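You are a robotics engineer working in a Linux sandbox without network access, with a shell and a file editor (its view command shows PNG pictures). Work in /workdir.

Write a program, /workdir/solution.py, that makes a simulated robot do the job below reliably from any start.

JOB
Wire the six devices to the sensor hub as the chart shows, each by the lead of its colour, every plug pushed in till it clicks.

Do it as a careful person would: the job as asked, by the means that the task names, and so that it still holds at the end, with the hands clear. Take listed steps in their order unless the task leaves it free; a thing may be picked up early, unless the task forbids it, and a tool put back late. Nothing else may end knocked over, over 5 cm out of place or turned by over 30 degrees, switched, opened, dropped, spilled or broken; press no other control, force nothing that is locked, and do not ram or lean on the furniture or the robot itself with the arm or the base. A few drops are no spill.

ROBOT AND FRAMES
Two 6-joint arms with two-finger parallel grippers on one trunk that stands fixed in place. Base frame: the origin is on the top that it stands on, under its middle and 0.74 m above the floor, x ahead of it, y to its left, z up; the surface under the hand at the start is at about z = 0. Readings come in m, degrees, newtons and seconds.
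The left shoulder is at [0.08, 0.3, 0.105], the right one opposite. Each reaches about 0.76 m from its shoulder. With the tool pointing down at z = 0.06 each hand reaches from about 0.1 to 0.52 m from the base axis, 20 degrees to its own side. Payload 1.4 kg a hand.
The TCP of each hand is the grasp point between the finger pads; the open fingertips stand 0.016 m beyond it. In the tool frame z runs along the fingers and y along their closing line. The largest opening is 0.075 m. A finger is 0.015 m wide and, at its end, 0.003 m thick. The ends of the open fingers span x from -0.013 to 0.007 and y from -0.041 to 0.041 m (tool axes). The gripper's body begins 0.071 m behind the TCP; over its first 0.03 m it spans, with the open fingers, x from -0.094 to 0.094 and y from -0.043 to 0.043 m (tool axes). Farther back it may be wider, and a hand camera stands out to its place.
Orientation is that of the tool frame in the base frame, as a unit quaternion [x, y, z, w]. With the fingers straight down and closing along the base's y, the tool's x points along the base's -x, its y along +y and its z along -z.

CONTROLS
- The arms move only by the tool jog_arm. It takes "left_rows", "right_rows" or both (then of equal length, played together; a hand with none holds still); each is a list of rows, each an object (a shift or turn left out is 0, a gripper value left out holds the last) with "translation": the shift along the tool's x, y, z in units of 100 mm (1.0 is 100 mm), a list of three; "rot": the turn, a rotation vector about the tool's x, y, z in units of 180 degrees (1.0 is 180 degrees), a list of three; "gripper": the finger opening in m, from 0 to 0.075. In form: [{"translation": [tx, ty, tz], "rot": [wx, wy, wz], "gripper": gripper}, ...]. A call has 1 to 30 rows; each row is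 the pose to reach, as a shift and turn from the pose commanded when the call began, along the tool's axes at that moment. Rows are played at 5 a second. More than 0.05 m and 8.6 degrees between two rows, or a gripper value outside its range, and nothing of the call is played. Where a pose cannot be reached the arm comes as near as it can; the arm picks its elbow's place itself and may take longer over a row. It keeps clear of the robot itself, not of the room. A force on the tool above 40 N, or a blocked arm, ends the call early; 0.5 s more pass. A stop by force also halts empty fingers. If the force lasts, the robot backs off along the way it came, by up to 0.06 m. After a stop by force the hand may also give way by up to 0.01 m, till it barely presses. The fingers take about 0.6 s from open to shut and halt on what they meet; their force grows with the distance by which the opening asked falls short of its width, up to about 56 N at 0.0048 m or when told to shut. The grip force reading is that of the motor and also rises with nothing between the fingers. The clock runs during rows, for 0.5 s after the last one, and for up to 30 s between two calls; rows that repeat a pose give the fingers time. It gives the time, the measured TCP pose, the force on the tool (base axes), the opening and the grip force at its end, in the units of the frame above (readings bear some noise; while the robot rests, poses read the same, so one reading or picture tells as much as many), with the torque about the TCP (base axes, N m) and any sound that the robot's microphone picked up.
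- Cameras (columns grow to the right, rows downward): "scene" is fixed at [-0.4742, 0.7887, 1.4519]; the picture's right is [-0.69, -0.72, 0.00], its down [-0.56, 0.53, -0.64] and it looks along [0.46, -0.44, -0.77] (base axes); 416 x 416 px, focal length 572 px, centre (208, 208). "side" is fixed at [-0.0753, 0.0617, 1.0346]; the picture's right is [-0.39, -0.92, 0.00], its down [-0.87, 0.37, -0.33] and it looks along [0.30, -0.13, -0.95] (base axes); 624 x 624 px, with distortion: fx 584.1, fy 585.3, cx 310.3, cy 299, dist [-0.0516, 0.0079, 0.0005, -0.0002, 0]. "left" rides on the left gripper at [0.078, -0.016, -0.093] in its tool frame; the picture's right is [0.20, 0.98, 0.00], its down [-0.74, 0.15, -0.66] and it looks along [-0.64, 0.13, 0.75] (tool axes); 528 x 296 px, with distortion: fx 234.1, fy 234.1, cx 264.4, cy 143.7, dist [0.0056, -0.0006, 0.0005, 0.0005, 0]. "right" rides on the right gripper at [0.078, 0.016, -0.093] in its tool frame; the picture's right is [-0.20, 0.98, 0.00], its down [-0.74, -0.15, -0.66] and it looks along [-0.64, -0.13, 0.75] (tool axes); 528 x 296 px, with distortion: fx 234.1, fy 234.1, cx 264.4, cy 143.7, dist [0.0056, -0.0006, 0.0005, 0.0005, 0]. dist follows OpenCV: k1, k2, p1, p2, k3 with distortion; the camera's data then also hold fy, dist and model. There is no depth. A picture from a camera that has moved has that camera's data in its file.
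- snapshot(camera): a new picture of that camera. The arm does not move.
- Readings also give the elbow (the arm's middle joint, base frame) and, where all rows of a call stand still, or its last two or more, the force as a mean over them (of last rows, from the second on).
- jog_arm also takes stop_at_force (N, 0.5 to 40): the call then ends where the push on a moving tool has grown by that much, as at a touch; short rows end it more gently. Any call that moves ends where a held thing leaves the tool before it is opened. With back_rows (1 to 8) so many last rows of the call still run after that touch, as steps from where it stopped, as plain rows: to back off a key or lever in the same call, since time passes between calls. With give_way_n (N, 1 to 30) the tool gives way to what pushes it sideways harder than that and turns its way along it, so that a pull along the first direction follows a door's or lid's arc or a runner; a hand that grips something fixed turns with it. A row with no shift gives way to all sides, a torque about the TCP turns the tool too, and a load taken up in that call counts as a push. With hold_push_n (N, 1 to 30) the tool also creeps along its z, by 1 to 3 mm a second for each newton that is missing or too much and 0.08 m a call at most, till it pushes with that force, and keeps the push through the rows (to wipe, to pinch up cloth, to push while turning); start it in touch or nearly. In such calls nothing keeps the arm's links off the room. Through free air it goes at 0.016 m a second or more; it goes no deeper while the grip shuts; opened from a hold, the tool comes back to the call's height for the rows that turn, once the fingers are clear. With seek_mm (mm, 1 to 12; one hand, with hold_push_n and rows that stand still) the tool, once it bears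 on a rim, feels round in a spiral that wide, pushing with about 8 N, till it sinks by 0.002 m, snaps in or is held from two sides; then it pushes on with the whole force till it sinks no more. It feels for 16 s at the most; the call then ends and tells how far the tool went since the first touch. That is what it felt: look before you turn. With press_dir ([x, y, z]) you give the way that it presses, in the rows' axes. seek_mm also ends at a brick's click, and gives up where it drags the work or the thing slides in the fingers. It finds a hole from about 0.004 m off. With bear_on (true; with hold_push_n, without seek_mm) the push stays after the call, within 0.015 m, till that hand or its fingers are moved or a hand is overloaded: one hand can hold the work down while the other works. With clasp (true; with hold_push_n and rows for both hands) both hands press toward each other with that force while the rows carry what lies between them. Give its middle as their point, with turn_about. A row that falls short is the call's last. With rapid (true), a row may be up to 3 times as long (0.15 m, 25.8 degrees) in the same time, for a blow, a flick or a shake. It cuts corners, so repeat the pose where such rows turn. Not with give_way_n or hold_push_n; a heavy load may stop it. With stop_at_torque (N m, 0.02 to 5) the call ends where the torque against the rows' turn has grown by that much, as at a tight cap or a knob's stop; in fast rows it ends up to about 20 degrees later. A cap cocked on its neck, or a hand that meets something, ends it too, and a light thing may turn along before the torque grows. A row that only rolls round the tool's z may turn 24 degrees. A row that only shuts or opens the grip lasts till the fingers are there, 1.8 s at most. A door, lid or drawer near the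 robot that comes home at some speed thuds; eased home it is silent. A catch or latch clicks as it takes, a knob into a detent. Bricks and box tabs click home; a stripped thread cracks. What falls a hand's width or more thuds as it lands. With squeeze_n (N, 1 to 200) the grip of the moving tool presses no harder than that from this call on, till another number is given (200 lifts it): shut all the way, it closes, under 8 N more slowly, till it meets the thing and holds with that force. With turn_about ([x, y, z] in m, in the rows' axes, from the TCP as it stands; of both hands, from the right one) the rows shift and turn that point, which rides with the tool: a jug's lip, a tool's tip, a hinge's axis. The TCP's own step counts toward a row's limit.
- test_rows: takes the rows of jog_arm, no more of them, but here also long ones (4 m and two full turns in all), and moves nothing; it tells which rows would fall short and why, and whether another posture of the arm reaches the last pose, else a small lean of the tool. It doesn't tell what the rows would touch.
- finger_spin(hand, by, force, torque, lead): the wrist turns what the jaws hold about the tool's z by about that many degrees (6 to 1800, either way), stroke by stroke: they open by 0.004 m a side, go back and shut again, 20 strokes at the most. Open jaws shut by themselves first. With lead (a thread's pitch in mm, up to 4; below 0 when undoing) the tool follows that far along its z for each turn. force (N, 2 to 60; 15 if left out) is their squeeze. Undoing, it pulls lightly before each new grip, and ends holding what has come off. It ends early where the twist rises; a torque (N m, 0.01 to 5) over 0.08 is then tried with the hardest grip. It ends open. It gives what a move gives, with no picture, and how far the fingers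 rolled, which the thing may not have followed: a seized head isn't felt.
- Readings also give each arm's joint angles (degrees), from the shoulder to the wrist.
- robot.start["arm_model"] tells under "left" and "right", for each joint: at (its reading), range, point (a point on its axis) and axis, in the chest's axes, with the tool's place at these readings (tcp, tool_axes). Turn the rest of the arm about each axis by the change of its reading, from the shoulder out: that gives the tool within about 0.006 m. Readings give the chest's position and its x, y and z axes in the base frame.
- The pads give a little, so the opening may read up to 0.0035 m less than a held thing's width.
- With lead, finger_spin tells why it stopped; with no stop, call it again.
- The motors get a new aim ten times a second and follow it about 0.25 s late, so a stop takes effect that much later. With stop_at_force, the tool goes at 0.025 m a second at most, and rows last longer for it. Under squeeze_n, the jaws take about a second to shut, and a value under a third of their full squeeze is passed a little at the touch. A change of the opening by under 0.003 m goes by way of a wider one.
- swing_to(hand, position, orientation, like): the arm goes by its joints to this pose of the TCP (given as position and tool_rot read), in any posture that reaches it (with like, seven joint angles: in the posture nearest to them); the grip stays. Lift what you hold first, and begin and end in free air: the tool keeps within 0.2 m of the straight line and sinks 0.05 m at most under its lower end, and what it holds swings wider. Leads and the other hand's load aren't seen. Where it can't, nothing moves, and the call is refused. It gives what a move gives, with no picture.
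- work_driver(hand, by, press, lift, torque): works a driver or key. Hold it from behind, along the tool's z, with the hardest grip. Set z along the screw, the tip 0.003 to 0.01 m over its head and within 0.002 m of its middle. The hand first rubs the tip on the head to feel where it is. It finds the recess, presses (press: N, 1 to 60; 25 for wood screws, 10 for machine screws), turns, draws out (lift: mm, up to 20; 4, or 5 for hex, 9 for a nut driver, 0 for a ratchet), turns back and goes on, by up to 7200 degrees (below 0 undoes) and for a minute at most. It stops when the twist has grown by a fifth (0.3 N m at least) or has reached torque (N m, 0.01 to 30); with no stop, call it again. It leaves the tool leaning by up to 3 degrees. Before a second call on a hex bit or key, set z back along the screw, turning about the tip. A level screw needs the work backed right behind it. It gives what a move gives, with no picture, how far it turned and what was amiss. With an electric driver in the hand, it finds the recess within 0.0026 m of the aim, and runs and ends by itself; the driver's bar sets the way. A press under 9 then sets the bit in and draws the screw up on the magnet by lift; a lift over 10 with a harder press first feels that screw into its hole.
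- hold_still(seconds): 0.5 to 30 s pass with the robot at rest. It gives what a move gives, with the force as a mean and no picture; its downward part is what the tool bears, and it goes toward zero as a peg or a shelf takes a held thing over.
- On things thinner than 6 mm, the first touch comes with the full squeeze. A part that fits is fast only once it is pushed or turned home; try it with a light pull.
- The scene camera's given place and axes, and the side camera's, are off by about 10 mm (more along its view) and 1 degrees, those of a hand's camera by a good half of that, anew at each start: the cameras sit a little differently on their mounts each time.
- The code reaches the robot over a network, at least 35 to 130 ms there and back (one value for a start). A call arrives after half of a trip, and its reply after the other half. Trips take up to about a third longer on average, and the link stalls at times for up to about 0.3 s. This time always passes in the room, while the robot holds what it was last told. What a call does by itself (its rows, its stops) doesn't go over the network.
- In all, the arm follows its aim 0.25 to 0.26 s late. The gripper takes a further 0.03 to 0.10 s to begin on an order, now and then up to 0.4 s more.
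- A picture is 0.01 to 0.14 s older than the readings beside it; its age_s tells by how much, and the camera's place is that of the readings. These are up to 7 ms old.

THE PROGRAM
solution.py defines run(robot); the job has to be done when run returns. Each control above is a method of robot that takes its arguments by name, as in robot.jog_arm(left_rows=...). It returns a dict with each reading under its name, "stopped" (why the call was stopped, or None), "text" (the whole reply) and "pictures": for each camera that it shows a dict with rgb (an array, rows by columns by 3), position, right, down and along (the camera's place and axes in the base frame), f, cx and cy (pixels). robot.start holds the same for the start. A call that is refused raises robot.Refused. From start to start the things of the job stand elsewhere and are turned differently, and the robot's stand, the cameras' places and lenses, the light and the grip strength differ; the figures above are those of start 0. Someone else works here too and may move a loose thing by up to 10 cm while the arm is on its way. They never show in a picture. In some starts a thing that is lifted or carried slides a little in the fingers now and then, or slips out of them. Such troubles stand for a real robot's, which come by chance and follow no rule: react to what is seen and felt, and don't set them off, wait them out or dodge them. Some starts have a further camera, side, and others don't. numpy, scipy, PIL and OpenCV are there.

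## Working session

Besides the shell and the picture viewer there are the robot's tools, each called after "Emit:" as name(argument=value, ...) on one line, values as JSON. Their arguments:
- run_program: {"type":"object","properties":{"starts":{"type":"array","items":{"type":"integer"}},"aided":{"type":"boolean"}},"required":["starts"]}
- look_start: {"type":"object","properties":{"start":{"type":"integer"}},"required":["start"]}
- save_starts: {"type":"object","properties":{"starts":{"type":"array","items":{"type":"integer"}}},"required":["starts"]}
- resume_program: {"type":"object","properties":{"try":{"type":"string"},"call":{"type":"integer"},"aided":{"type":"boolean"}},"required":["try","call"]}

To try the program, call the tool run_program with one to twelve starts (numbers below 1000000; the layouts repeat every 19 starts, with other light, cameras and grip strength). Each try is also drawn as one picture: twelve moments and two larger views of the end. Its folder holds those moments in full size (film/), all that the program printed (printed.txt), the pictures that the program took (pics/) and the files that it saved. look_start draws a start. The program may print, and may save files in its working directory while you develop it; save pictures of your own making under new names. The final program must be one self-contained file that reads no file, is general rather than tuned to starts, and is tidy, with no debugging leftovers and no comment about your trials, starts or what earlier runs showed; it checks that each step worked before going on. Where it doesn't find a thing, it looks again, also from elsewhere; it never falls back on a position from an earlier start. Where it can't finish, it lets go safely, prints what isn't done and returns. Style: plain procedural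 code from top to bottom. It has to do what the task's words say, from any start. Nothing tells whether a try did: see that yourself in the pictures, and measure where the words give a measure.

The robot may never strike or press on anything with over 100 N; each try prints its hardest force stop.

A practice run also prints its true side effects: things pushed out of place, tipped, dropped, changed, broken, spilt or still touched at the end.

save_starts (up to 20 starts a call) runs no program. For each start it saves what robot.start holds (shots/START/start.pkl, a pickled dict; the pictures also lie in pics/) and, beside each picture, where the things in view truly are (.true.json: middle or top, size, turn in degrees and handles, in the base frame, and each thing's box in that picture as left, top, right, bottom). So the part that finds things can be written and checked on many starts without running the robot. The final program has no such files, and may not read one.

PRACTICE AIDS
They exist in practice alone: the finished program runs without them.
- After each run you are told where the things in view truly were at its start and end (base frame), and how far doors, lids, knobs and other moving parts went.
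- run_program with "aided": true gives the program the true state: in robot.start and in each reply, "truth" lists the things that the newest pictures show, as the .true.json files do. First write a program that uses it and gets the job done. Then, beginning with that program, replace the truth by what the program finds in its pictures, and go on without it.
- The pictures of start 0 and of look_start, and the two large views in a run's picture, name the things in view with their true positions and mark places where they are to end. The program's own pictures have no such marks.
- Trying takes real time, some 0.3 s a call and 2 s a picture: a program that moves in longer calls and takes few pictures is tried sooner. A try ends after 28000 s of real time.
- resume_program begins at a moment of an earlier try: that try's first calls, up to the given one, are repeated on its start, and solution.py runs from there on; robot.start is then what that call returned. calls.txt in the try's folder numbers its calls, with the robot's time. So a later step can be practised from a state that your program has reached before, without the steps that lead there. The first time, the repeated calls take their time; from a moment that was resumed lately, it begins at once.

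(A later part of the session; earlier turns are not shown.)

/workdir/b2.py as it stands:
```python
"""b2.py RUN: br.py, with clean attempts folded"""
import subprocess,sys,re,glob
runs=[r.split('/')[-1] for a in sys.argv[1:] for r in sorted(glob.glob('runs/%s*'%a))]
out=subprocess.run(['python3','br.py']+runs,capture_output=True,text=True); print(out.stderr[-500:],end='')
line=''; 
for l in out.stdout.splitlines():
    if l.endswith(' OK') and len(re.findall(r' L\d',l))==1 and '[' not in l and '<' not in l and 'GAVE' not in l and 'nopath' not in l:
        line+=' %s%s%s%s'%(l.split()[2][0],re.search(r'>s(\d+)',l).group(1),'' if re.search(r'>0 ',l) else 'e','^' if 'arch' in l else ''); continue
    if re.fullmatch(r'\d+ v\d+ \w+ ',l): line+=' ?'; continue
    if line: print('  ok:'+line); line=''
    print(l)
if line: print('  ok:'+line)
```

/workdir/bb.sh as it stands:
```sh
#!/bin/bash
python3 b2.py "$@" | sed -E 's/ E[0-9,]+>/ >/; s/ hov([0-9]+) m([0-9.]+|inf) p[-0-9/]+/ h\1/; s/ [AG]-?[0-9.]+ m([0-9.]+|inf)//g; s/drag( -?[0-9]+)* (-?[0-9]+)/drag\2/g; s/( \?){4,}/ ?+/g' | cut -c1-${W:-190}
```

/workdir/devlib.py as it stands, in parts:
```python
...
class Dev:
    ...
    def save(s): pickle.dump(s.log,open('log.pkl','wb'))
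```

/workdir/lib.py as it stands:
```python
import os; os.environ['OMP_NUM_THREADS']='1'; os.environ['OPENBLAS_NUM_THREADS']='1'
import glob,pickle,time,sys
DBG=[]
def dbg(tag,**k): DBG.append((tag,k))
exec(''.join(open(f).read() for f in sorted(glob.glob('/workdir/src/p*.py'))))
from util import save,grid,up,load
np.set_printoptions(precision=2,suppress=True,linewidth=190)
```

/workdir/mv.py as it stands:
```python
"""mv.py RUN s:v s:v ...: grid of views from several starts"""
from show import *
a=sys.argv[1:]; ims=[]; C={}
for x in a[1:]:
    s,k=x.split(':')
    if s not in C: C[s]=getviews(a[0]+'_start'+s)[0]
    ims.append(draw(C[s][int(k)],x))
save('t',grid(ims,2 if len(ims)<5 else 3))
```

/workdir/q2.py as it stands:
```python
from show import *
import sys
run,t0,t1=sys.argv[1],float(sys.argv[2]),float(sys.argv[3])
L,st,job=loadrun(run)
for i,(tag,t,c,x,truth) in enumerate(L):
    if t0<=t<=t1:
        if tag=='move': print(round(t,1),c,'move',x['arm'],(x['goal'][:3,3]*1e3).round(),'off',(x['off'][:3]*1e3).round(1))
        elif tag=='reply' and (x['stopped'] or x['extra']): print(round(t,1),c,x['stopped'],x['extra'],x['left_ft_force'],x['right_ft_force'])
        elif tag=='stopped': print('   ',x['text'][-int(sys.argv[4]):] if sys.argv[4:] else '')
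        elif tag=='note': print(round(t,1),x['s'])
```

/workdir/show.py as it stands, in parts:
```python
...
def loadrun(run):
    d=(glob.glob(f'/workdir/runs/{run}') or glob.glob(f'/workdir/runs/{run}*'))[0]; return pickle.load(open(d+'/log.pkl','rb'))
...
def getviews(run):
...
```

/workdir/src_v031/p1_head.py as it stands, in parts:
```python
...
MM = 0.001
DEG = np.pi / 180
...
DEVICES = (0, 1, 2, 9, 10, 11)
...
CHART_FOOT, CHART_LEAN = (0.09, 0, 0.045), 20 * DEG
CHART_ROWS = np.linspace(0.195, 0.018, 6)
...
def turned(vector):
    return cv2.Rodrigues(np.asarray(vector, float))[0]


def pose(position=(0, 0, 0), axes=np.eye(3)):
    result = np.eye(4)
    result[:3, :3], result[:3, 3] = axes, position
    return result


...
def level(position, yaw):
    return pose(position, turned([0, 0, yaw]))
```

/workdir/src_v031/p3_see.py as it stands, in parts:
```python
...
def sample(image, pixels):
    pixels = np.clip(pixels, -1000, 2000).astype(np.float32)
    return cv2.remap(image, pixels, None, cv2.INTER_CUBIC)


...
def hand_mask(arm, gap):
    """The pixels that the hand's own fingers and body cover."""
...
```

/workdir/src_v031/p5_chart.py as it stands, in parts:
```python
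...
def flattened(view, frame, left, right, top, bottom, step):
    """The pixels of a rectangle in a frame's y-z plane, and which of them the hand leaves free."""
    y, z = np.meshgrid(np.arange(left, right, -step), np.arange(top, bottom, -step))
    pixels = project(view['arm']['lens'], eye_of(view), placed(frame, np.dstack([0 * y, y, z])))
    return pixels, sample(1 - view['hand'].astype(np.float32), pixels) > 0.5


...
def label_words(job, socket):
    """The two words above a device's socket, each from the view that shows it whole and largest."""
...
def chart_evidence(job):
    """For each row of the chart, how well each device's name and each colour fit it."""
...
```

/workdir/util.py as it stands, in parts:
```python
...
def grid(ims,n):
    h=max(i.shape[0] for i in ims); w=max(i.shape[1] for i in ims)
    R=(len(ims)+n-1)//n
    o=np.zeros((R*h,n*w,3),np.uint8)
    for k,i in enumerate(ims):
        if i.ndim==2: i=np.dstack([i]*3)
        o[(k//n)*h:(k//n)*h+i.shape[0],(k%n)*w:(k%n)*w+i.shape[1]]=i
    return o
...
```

```bash
cd /workdir; python3 mv.py 031 39:1 39:2 39:3 39:9 39:10 39:16
```

```text
(no output)
```

View /workdir/v/t.png

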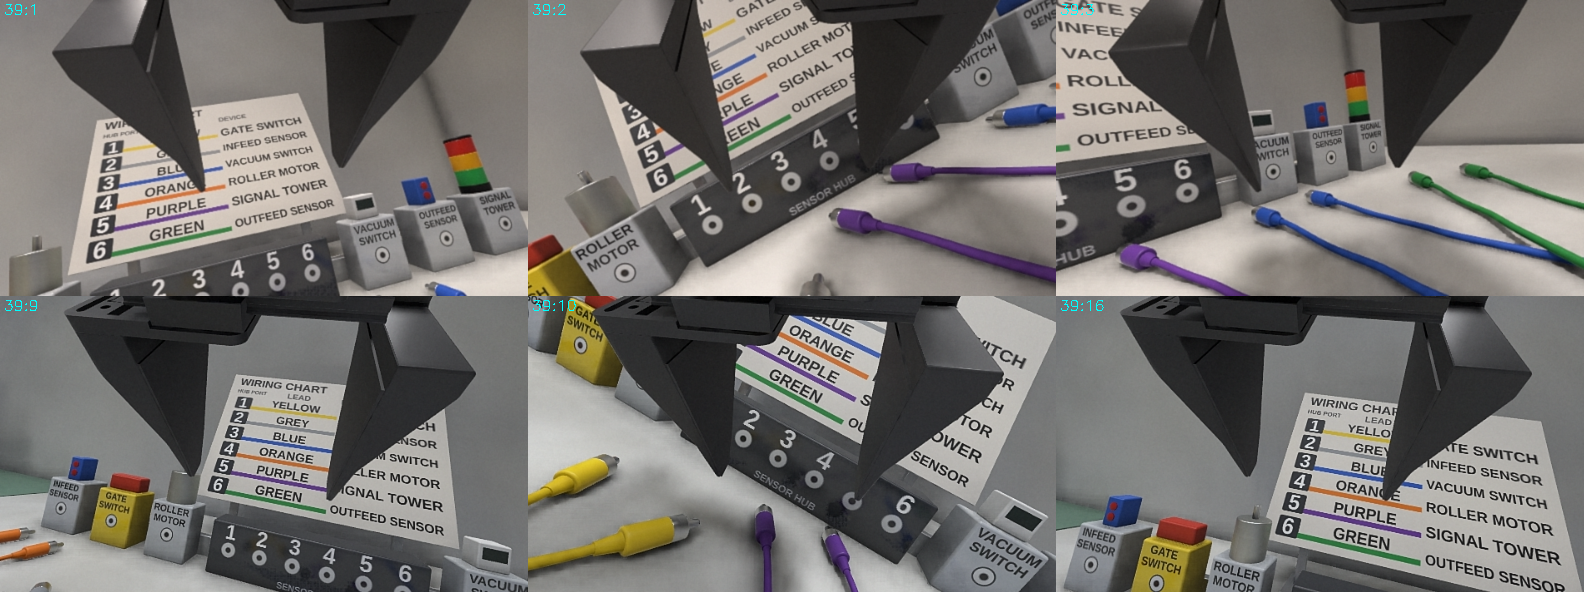

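```bash
cd /workdir; cat > c6.py <<'E'
from show import *
run=sys.argv[1]
L,st,job=loadrun(run)
for tag,t,c,d,_ in L:
    if tag=='sockets': print(round(t),(d['rail'][:5]*[1e3,1e3,1e3,57.3,1e3]).round(1),' '.join('%d:%.0f,%.0f'%(s,*o[1:]*1e3) for s,o in d['offsets'].items()))
    if tag=='tips': print(d['arm'],d['shift']*1e3,d['miss'])
    if t>60: break
V,job=getviews(run)
for v in V: v['arm']=job['arms'][v['arm']['name']]; v['hand']=hand_mask(v['arm'],v['gap'])
job['views']=V[:26]
chart = level(job['rail'][:3], job['rail'][3]) @ pose(CHART_FOOT, turned([0, CHART_LEAN, 0]))
ims=[sample(V[k]['rgb'],flattened(V[k],chart,0.22,-0.22,0.24,-0.02,MM)[0]) for k in (1,9,16)]
for im in ims:
    for z in CHART_ROWS: im[int((0.24-z)*1000),::4]=(255,0,0)
ims+=[np.dstack([np.clip(255-grid([np.dstack([(w.clip(0,1)*255).astype(np.uint8)]*3) for s in DEVICES for w in label_words(job,s)],2)[...,0],0,255)]*3)]
save('t',grid(ims,4))
print(chart_evidence(job)[0])
E
python3 c6.py 031_start39 | cut -c1-150
```

```text
6 [400.1 -66.8  35.1   1.3   2.7] 2:0,0 3:-0,0 4:-0,0 5:-0,0 6:0,-0 7:-0,0 8:0,0 9:-0,0 10:0,-0
9 [400.5 -70.6  35.1  -0.4   2.8] 8:-0,0
12 [403.3 -76.1  35.2  -2.2   3.5] 9:0,-0 6:-0,0 4:-0,0 5:-0,0 3:-0,-0 2:0,-0
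15 [404.4 -76.1  35.2  -2.1   3.1] 7:-0,1 8:0,-0 9:0,-3
18 [404.4 -76.1  35.2  -2.1   3.1] 
20 [404.6 -77.4  35.1  -2.4   3.4] 6:-0,0
24 [404.6 -77.4  35.1  -2.4   3.4] 
27 [404.6 -77.4  35.1  -2.4   3.4] 
right [0.02 5.27 2.23] [ 0.01  0.08 -0.01 -0.09]
33 [409.6 -83.5  35.1  -3.9  -2.8] 0:0,-0 1:-0,0 2:-0,0 3:-0,-0 4:-0,0 5:-0,-0 6:0,0 7:1,-0
36 [410.2 -83.   35.1  -3.6  -2.4] 4:-1,0 5:-0,0 6:0,-0
39 [413.4 -83.5  35.1  -3.3   0.7] 4:-0,0 5:-0,0 6:-0,0 8:0,-0
42 [412.2 -82.9  35.1  -2.8  -0.2] 2:0,0 3:-0,0 4:-0,-0 5:-0,-0
45 [411.9 -82.4  35.   -2.6   2.1] 2:0,-0 3:-0,-0 4:0,-0 5:-0,-0
48 [411.8 -81.4  35.   -2.1   2.6] 1:-0,-1 3:-1,-0 4:-1,-0 5:-1,-0
51 [411.5 -80.9  35.   -1.8   2. ] 2:0,0 3:-0,-0
54 [412.4 -80.8  35.   -1.6   4.8] 2:-0,0 3:-0,0 4:-0,0 7:0,0 8:1,1
left [-2.9   0.25 -3.85] [-0.07  0.39  0.06 -0.36]
[[0.62 0.87 0.59 0.67 0.67 0.6 ]
 [0.93 0.88 0.66 0.71 0.65 0.55]
 [0.81 0.82 0.66 0.98 0.61 0.5 ]
 [0.66 0.69 0.96 0.77 0.63 0.58]
 [0.59 0.63 0.62 0.64 0.68 0.64]
 [0.88 0.69 0.68 0.65 0.66 0.61]]
```

View /workdir/v/t.png

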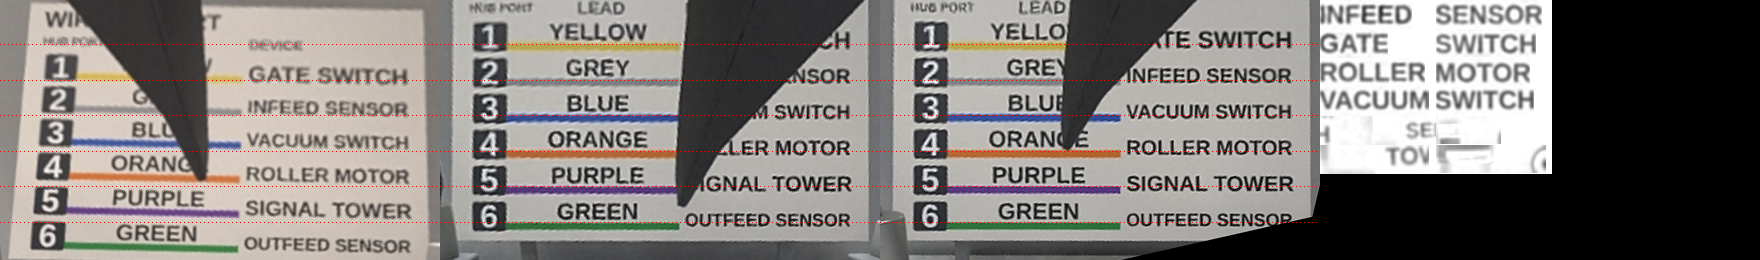

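```bash
cd /workdir; W=140 ./bb.sh 031_start26 | grep -v "^  ok: ?" | head -42; python3 mv.py 031 30:88 30:91 30:174 30:182
```

```text
== 031_start26  chart 0.28 0.99  plan o2 y3 g4 y1 p7 b9 b5 g10 g8 p11 o6 g0
  ok: o2 y3 y1^ p7
196 v36 grey 317,151 y32 m0.05|300,208 y22 m0.08 >s4 l h37 >-17 drag0 down(357,47,0)
  ok: g4 b9 b5 g10 ? ? ? g8 p11 o6^ ? ?
492 v78 grey 83,339 y-23 m0.27 NO GRIP
504 v81 grey 58,359 y130 m0.31
513 v82 grey 247,58 y94 m0.07 >s0 r(0, 39) h83 >0 down(267,21,0)
547 v85 grey 264,33 y30 m0.04 >s0 l h86 >0 <pop, pop> L89:0/3/4 L90:0/2/4 down(357,338,0) EMPTY11 work1:19False work2:19False work3:19False 
824 v108 blue 368,-142 y-10 m0.04 >s5 l h109 >-30 NOGRIP 14.4
850 v113 grey 38,228 y-117 m0.29 NO GRIP >s0 SWAP <pop> work4:-19True L115:3/7/15 OK
903 v119 grey 85,260 y8 m0.31 NO GRIP
911 v120 blue 378,-107 y19 m0.14 >s5 r h121 >-45 NOGRIP 15.4
928 v122 grey 414,-25 y-92 m0.14 >s4 l ASIDE h123 >-45 <pop> drag4 [949 the held thing left the tool] down(332,243,0) EMPTY7
975 v130 purp 371,-270 y-54 m0.06|442,-21 y-9 m0.15 >s7 r h131 >-65 NOGRIP 25.0
990 v132 purp 400,-44 y-112 m0.15 >s7 r(180, 39) h133 >0 NOGRIP 25.0
1009 v134 purp 409,-41 y-108 m0.04
1019 v136 grey 397,-6 y-78 m0.26 >s4 l ASIDE h137 >-65 NOGRIP 0.0
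1040 v138 purp 410,-43 y-111 m0.04|333,-274 y-133 m0.04 >s7 r(180, 20) h139 >42 NOGRIP 24.3
1066 v141 grey 398,-8 y-75 m0.24 >s4 l ASIDE h142 >26 <pop> down(332,235,0) EMPTY6
1114 v150 purp 335,-273 y-133 m0.05 >s11 r(180, 20) h151 >26 NOGRIP 24.6
1131 v152 purp 400,-45 y-152 m0.03|344,-256 y-123 m0.05 >s11 r(180, 20) h153 >0 NOGRIP 25.0
1162 v156 oran 327,193 y25 m0.23 >s6 r ASIDE h157 >-45 NOGRIP 16.0
1198 v160 oran 328,194 y22 m0.23 >s6 r ASIDE h161 >-65 NOGRIP 24.3
1216 v162 purp 348,-256 y-117 m0.03|400,-47 y-149 m0.02 >s7 r(180, 39) h163 >-30 NOGRIP 13.8
1230 v164 purp 347,-255 y-118 m0.04|401,-40 y-136 m0.06 >s7 r(180, 39) h165 >-17 NOGRIP 16.3 >s11 SWAP
1244 v166 purp 347,-255 y-118 m0.04|391,-31 y-149 m0.05 >s7 r(180, 39) h167 >-45 NOGRIP 15.4
1258 v168 purp 347,-255 y-118 m0.04|391,-32 y-149 m0.05 >s7 r(180, 39) h169 >-17 NOGRIP 15.4
1271 v170 purp 345,-255 y-118 m0.03|382,-25 y-159 m0.02 >s7 r(180, 39) h171 >-30 NOGRIP 13.8
1284 v172 purp 345,-255 y-118 m0.03|380,-30 y-163 m0.01 >s7 r(180, 39) h173 >-45 NOGRIP 15.7
1298 v174 purp 345,-257 y-119 m0.03|385,-32 y-151 m0.02 >s7 r(180, 39) ASIDE h175 >26 NOGRIP 25.0
1315 v176 purp 345,-256 y-118 m0.03|380,-28 y-170 m0.02 >s7 r(180, 39) ASIDE h177 >42 NOGRIP 25.0
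1350 v180 oran 339,202 y23 m0.28 >s6 r h181 >-65 NOGRIP 25.0
1386 v184 oran 337,200 y20 m0.30 >s6 r h185 >-45 NOGRIP 16.0
1423 v188 oran 342,205 y22 m0.29 >s6 r h189 >-65 NOGRIP 25.0
1460 v192 oran 338,203 y18 m0.29 >s6 r h193 >-30 NOGRIP 13.8
1496 v196 oran 319,193 y17 m0.24 >s6 r h197 >-30 NOGRIP 14.4 >s6 SWAP <pop> work2:-15True L199:2/7/13 OK
1555 v200 oran 305,193 y-94 m0.28 >s2 l h201
1581 v204 oran 333,345 y139 m0.12 >s2 l(180, 20) h205 >0 NOGRIP 10.9 drag1
1602 v206 oran 389,300 y119 m0.02 >s2 l(180, 20) h207 >42 down(267,80,56)
1633 v209 oran 274,92 y88 m0.03 >s2 r h210 >0 NOGRIP 25.3
1655 v211 oran 274,89 y92 m0.04 >s2 r h212 >-17 NOGRIP 16.3
1674 v213 blue 395,-104 y40 m0.21 >s5 r h214 >-65 NOGRIP 24.6
```

View /workdir/v/t.png

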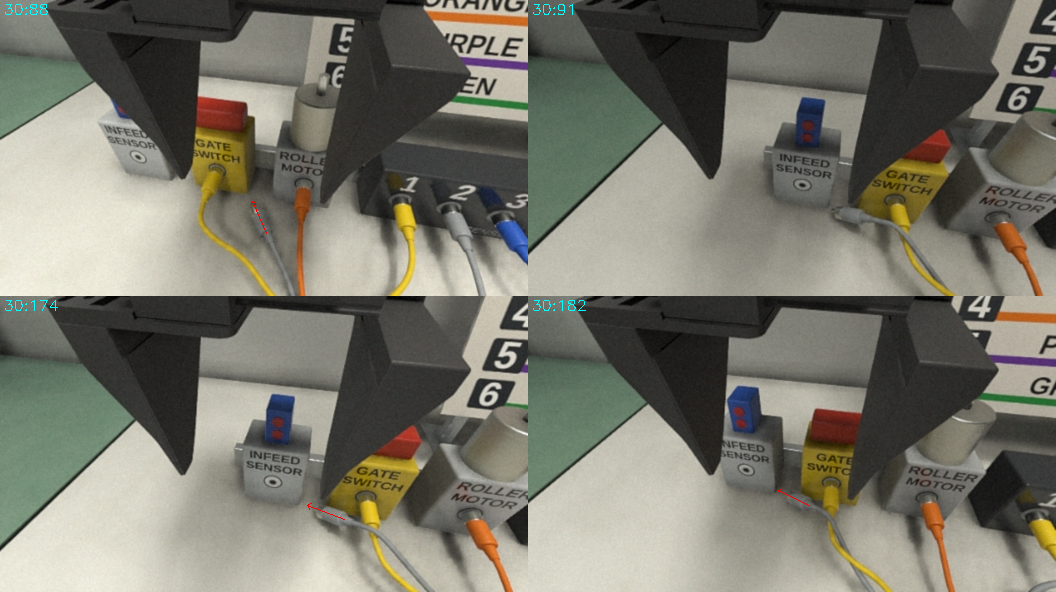

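```bash
cd /workdir; python3 q2.py 031_start26 1244 1258 | cut -c1-150; python3 - <<'E'
from show import *
L,st,job=loadrun('031_start26')
last=None
for tag,t,c,d,_ in L:
    if tag=='look' and d['arm']=='right':
        e=d['errors']
        if last is None or np.abs(e-last).max()>0.4: print(round(t),np.abs(e).max().round(2),(d['rail'][:5]*[1e3,1e3,1e3,57.3,1e3]).round(1)); last=e
for a in job['arms'].values(): print(a['sag']/DEG,a['lift'])
E
python3 mv.py 031 26:82 26:85 26:88 26:108 26:166 26:167
```

```text
1244.5 766 move right [351. -40. 135.] off [ 6.1 -8.3 -0.8]
1244.5 r(180, 39)
1248.6 768 move right [390. -31.  68.] off [ 5.8 -7.  -1.8]
1248.6 E95,70,66,39,81,87>-45
1251.5 770 move right [431. -11.  28.] off [  1.8 -12.1   4.1]
1252.7 771 move right [431. -11.  19.] off [ -1.5 -11.4   5.1]
1255.1 773 move right [428. -19.  74.] off [12.6 -2.7 -4.9]
1258.0 774 move right [341. -31. 135.] off [12.  -3.6 -5.9]
1258.0 r(180, 39)
6 0.0 [450.   0.  35.   0.   0.]
8 0.78 [450.4  19.2  35.    1.6  -0.5]
11 1.75 [453.3  15.1  35.    0.9  -1.2]
14 2.02 [453.3  14.6  35.    0.7  -1.2]
20 1.59 [453.5  15.3  34.9   0.6   2.2]
24 1.84 [454.   14.6  34.9   0.6   3.5]
164 1.74 [467.   10.3  35.   -0.2   5.5]
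179 1.75 [467.3  10.5  35.   -0.2   4.6]
[ 0.07  0.89 -0.95  1.46  0.32  1.94] 0
[ 0.68  0.18  0.58 -1.85  0.83  1.94] 0
```

View /workdir/v/t.png

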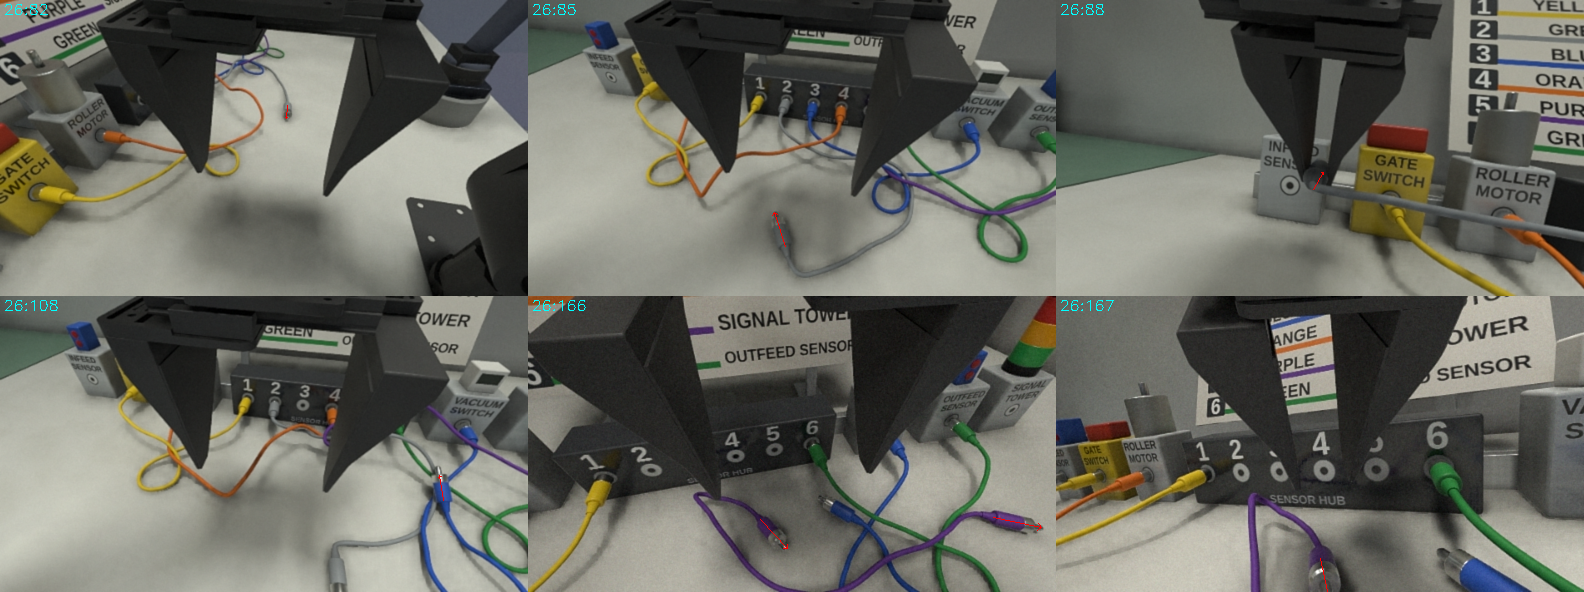

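```bash
cd /workdir; cat > l1.py <<'E'
from show import *
rows=[]; free=[]
for d in sorted(glob.glob('runs/02[68]_start*')+glob.glob('runs/031_start*')):
    run=d[5:]; L,st,job=loadrun(run); first=False; pop=0
    for i,(tag,t,c,x,_) in enumerate(L):
        if tag=='grip': first=True; pop=0
        if tag=='reply' and 'pop' in str(x['extra'].get('heard')): pop=1
        if tag=='move':
            last=x
            if x['rest']==0 and not x['touching']: free.append(np.linalg.norm(x['off'][:3])*1e3)
        if tag=='held' and x['carried'] and first:
            first=False
            rows.append((round(np.linalg.norm(last['off'][:3])*1e3,1),round(np.linalg.norm(last['off'][3:])/DEG,1),run[2:3]+run[9:],round(t),x['colour'][:3],pop))
a=np.array([r[0] for r in rows]); print(len(a),np.percentile(a,[50,75,90,95,99]),np.percentile(free,[50,90,99,99.9]))
print(*[' '.join(map(str,r)) for r in sorted(rows,reverse=True)[:16]],sep=' | ')
print(*[' '.join(map(str,r)) for r in rows if r[-1]],sep=' | ')
L,st,job=loadrun('031_start26')
print([(round(t),round(np.linalg.norm(x['off'][:3])*1e3)) for tag,t,c,x,_ in L if tag=='move' and x['arm']=='right' and x['rest']==3 and 560<t<1000])
print([(round(t),x['s']) for tag,t,c,x,_ in L if tag=='note' and 640<t<830])
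E
python3 l1.py
```

```text
444 [ 2.2   3.12  4.6   5.6  10.06] [ 3.04  5.68 14.04 26.4 ]
12.8 3.2 136 894 ora 0 | 11.4 2.5 126 570 gre 1 | 11.3 3.4 62 838 pur 0 | 10.4 2.6 831 361 blu 0 | 10.1 1.7 610 442 gre 0 | 10.0 1.7 822 560 ora 0 | 10.0 1.6 818 652 ora 0 | 9.9 1.6 831 137 gre 0 | 9.4 2.1 831 210 pur 0 | 8.8 0.9 610 190 yel 0 | 8.2 1.1 128 518 pur 0 | 8.1 1.0 829 380 blu 0 | 8.0 1.1 126 1533 ora 1 | 7.7 1.6 611 296 gre 0 | 6.9 2.0 831 172 gre 0 | 6.4 0.7 821 700 ora 0
2.4 0.3 827 642 gre 1 | 1.9 0.5 827 817 pur 1 | 3.7 0.4 835 460 gre 1 | 4.1 0.1 835 501 gre 1 | 2.1 0.1 835 755 gre 1 | 11.4 2.5 126 570 gre 1 | 2.8 0.9 126 873 gre 1 | 8.0 1.1 126 1533 ora 1 | 3.1 0.6 130 835 gre 1 | 3.3 0.4 136 714 ora 1 | 1.2 0.4 137 720 gre 1
[(625, 3), (628, 2), (630, 2), (728, 4), (748, 12), (767, 16), (770, 12), (782, 13), (808, 9), (811, 10), (814, 7), (911, 9), (915, 7), (966, 13), (969, 12), (972, 11), (975, 11), (979, 12), (999, 14)]
[(644, 'work1:19False'), (662, 'work2:19False'), (680, 'work3:19False'), (699, 'work4:19False'), (715, 'work5:19False'), (741, 'work6:19False'), (760, 'work7:19False'), (798, 'EMPTY5'), (824, 'l'), (828, 'E59,54,28,44,72,35,42>-30')]
```

```bash
cd /workdir
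W=150 ./bb.sh 031_start23 031_start24 031_start28 031_start33 031_start34 031_start36 031_start37 031_start38 031_start40 | grep -E "==|SNAG|NOGRIP|NO GRIP|NOT F|SWAP|\[|pop|s11.* L" | sed -E 's/ chart.*//'
```

```text
== 031_start23 
167 v31 grey 395,211 y38 m0.02 >s0 l ASIDE h32 >0 SNAGGED NOGRIP 12.5 drag3
430 v61 blue 387,-181 y-5 m0.03 >s5 r h62 >0 NOGRIP 6.2 drag-0
== 031_start24 
557 v81 purp 358,-383 y-42 m0.01 >s11 r h82 >0 L85:4/7/9 L87:2/6/12/15 OK
== 031_start28 
331 v52 blue 342,-300 y2 m0.01|340,-236 y2 m0.01 >s9 r h53 >26 L56:3/6/13 [363 blocked] GAVE/12 OK
500 v76 purp 199,36 y104 m0.01 >s11 r h77 >0 [508 F 40 N] L80:-2/8/11 [528 F 40 N]/7 L82:9/12/15/19 OK
560 v83 oran 405,319 y72 m0.08 >s6 l h84 >0 SNAGGED NOGRIP 12.4 drag8
581 v86 oran 406,311 y68 m0.01 >s6 l h87 >-17 NOGRIP 0.4
== 031_start33 
624 v85 purp 374,-99 y-39 m0.02 >s11 r h86 >0 SNAGGED NOGRIP 12.3 drag1
736 v97 purp 380,-223 y-56 m0.02 >s11 r h98 >0 L101:2/4/6 L103:3/5/6 L104:2/5/10/16 OK
== 031_start34 
== 031_start36 
208 v39 grey 383,223 y44 m0.08 >s0 l h40 >-65 drag9 NOGRIP 2.9 drag7
237 v41 grey 377,173 y53 m0.08 >s0 l h42 >-45 NOGRIP 0.0
254 v43 grey 378,174 y55 m0.06 >s0 l h44 >26 arch6 L47:4/8/15 [292 blocked] GAVE/14 OK
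532 v80 purp 335,44 y-10 m0.11 >s11 r h81 >0 L84:7/8/11 L86:6/8/10 L87:8/11/13 L88:6/8/10 L90:7/8/10 L91:6/8/10 down(360,-354,0)
682 v95 oran 159,25 y-59 m0.04 NO GRIP
696 v98 oran 160,24 y-59 m0.04 NO GRIP >s6 SWAP <pop> work2:-15True L100:5/9/16 OK
733 v101 oran 322,104 y101 m0.26 >s2 r h102 >-45 drag0 <pop> down(270,29,0) EMPTY6
799 v111 oran 305,-86 y-17 m0.01|335,181 y94 m0.06 >s6 r h112 >0 L115:-2/7/10/11 [828 blocked]/8 L117:5/7/9 L118:6/10/18 OK
868 v119 oran 333,178 y91 m0.06 >s2 r h120 >26 [885 F 40 N] L123:11/16/23 OK
== 031_start37 
59 v16 yell 376,95 y-36 m0.01 >s3 l h17 >0 [68 F 40 N] L20:-2/2/8 OK
370 v60 purp 451,-204 y-48 m0.09 >s11 r h61 >-45 NOGRIP 0.0
385 v62 purp 436,-204 y-32 m0.03 >s11 r h63 >-30 drag8 NOGRIP 3.2 drag8
420 v68 purp 427,-203 y-34 m0.03 >s11 r h69 >-17 drag6 <pop> 3 2 2 down(359,-302,0) EMPTY9
576 v91 grey 420,227 y53 m0.07 >s0 l h92 >-45 drag11 NOGRIP 2.5 drag1
603 v93 grey 416,243 y58 m0.06 >s0 l h94 >0 SNAGGED NOGRIP 12.7 drag4
621 v96 grey 418,233 y54 m0.05 >s0 l h97 >0 SNAGGED NOGRIP 12.7 drag8
639 v99 grey 418,233 y52 m0.04 >s0 l h100 >-65 drag11 NOGRIP 4.9 drag10
686 v105 grey 392,235 y82 m0.08 >s0 l h106 >-17 drag2 nopath[386, 194, 23] 10 NOGRIP 12.3 drag nopath[390, 196, 26] 8 >s0 SWAP <pop> work4:-19True L10
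819 v121 blue 446,-156 y34 m0.01 >s9 r h122 >-17 drag1 down(269,-75,0) [840 F 40 N]
== 031_start38 
273 v44 yell 247,-21 y-13 m0.01 >s1 l h45 >-17 drag2 REACH 17 NOGRIP 6.1 drag-3
444 v63 grey 334,164 y4 m0.06 >s0 l h64 >26 L67:1/4/6 L69:2/4/6 L70:2/5/10/14 [507 blocked]/11 OK
609 v83 gree 321,-336 y21 m0.01|342,-395 y20 m0.02 >s10 r h84 >0 L87:1/4/11 [636 blocked]/10 OK
689 v93 purp 307,-244 y-59 m0.01 >s11 r h94 >0 L97:4/7/14 [717 blocked] GAVE/12 OK
729 v99 blue 109,-51 y80 m0.01 NO GRIP
751 v103 blue 109,-51 y80 m0.01 NO GRIP >s5 SWAP <pop> work9:-19True <pop> L105:0/4/9/13 OK EMPTY11
914 v123 purp 378,-308 y-57 m0.04 >s11 r h124 >-30 NOGRIP 0.0
929 v125 purp 367,-310 y-36 m0.11 >s11 r h126 >0 SNAGGED NOGRIP 12.6 drag3
== 031_start40 
208 v36 purp 450,-72 y-54 m0.01|388,-120 y-61 m0.01 >s7 l(0, 20) h37 >-17 drag9 NOGRIP 2.4 drag-2
468 v67 purp 386,-52 y-6 m0.02 >s11 r h68 >0 L71:3/5/8 L73:5/8/11/16 OK
```

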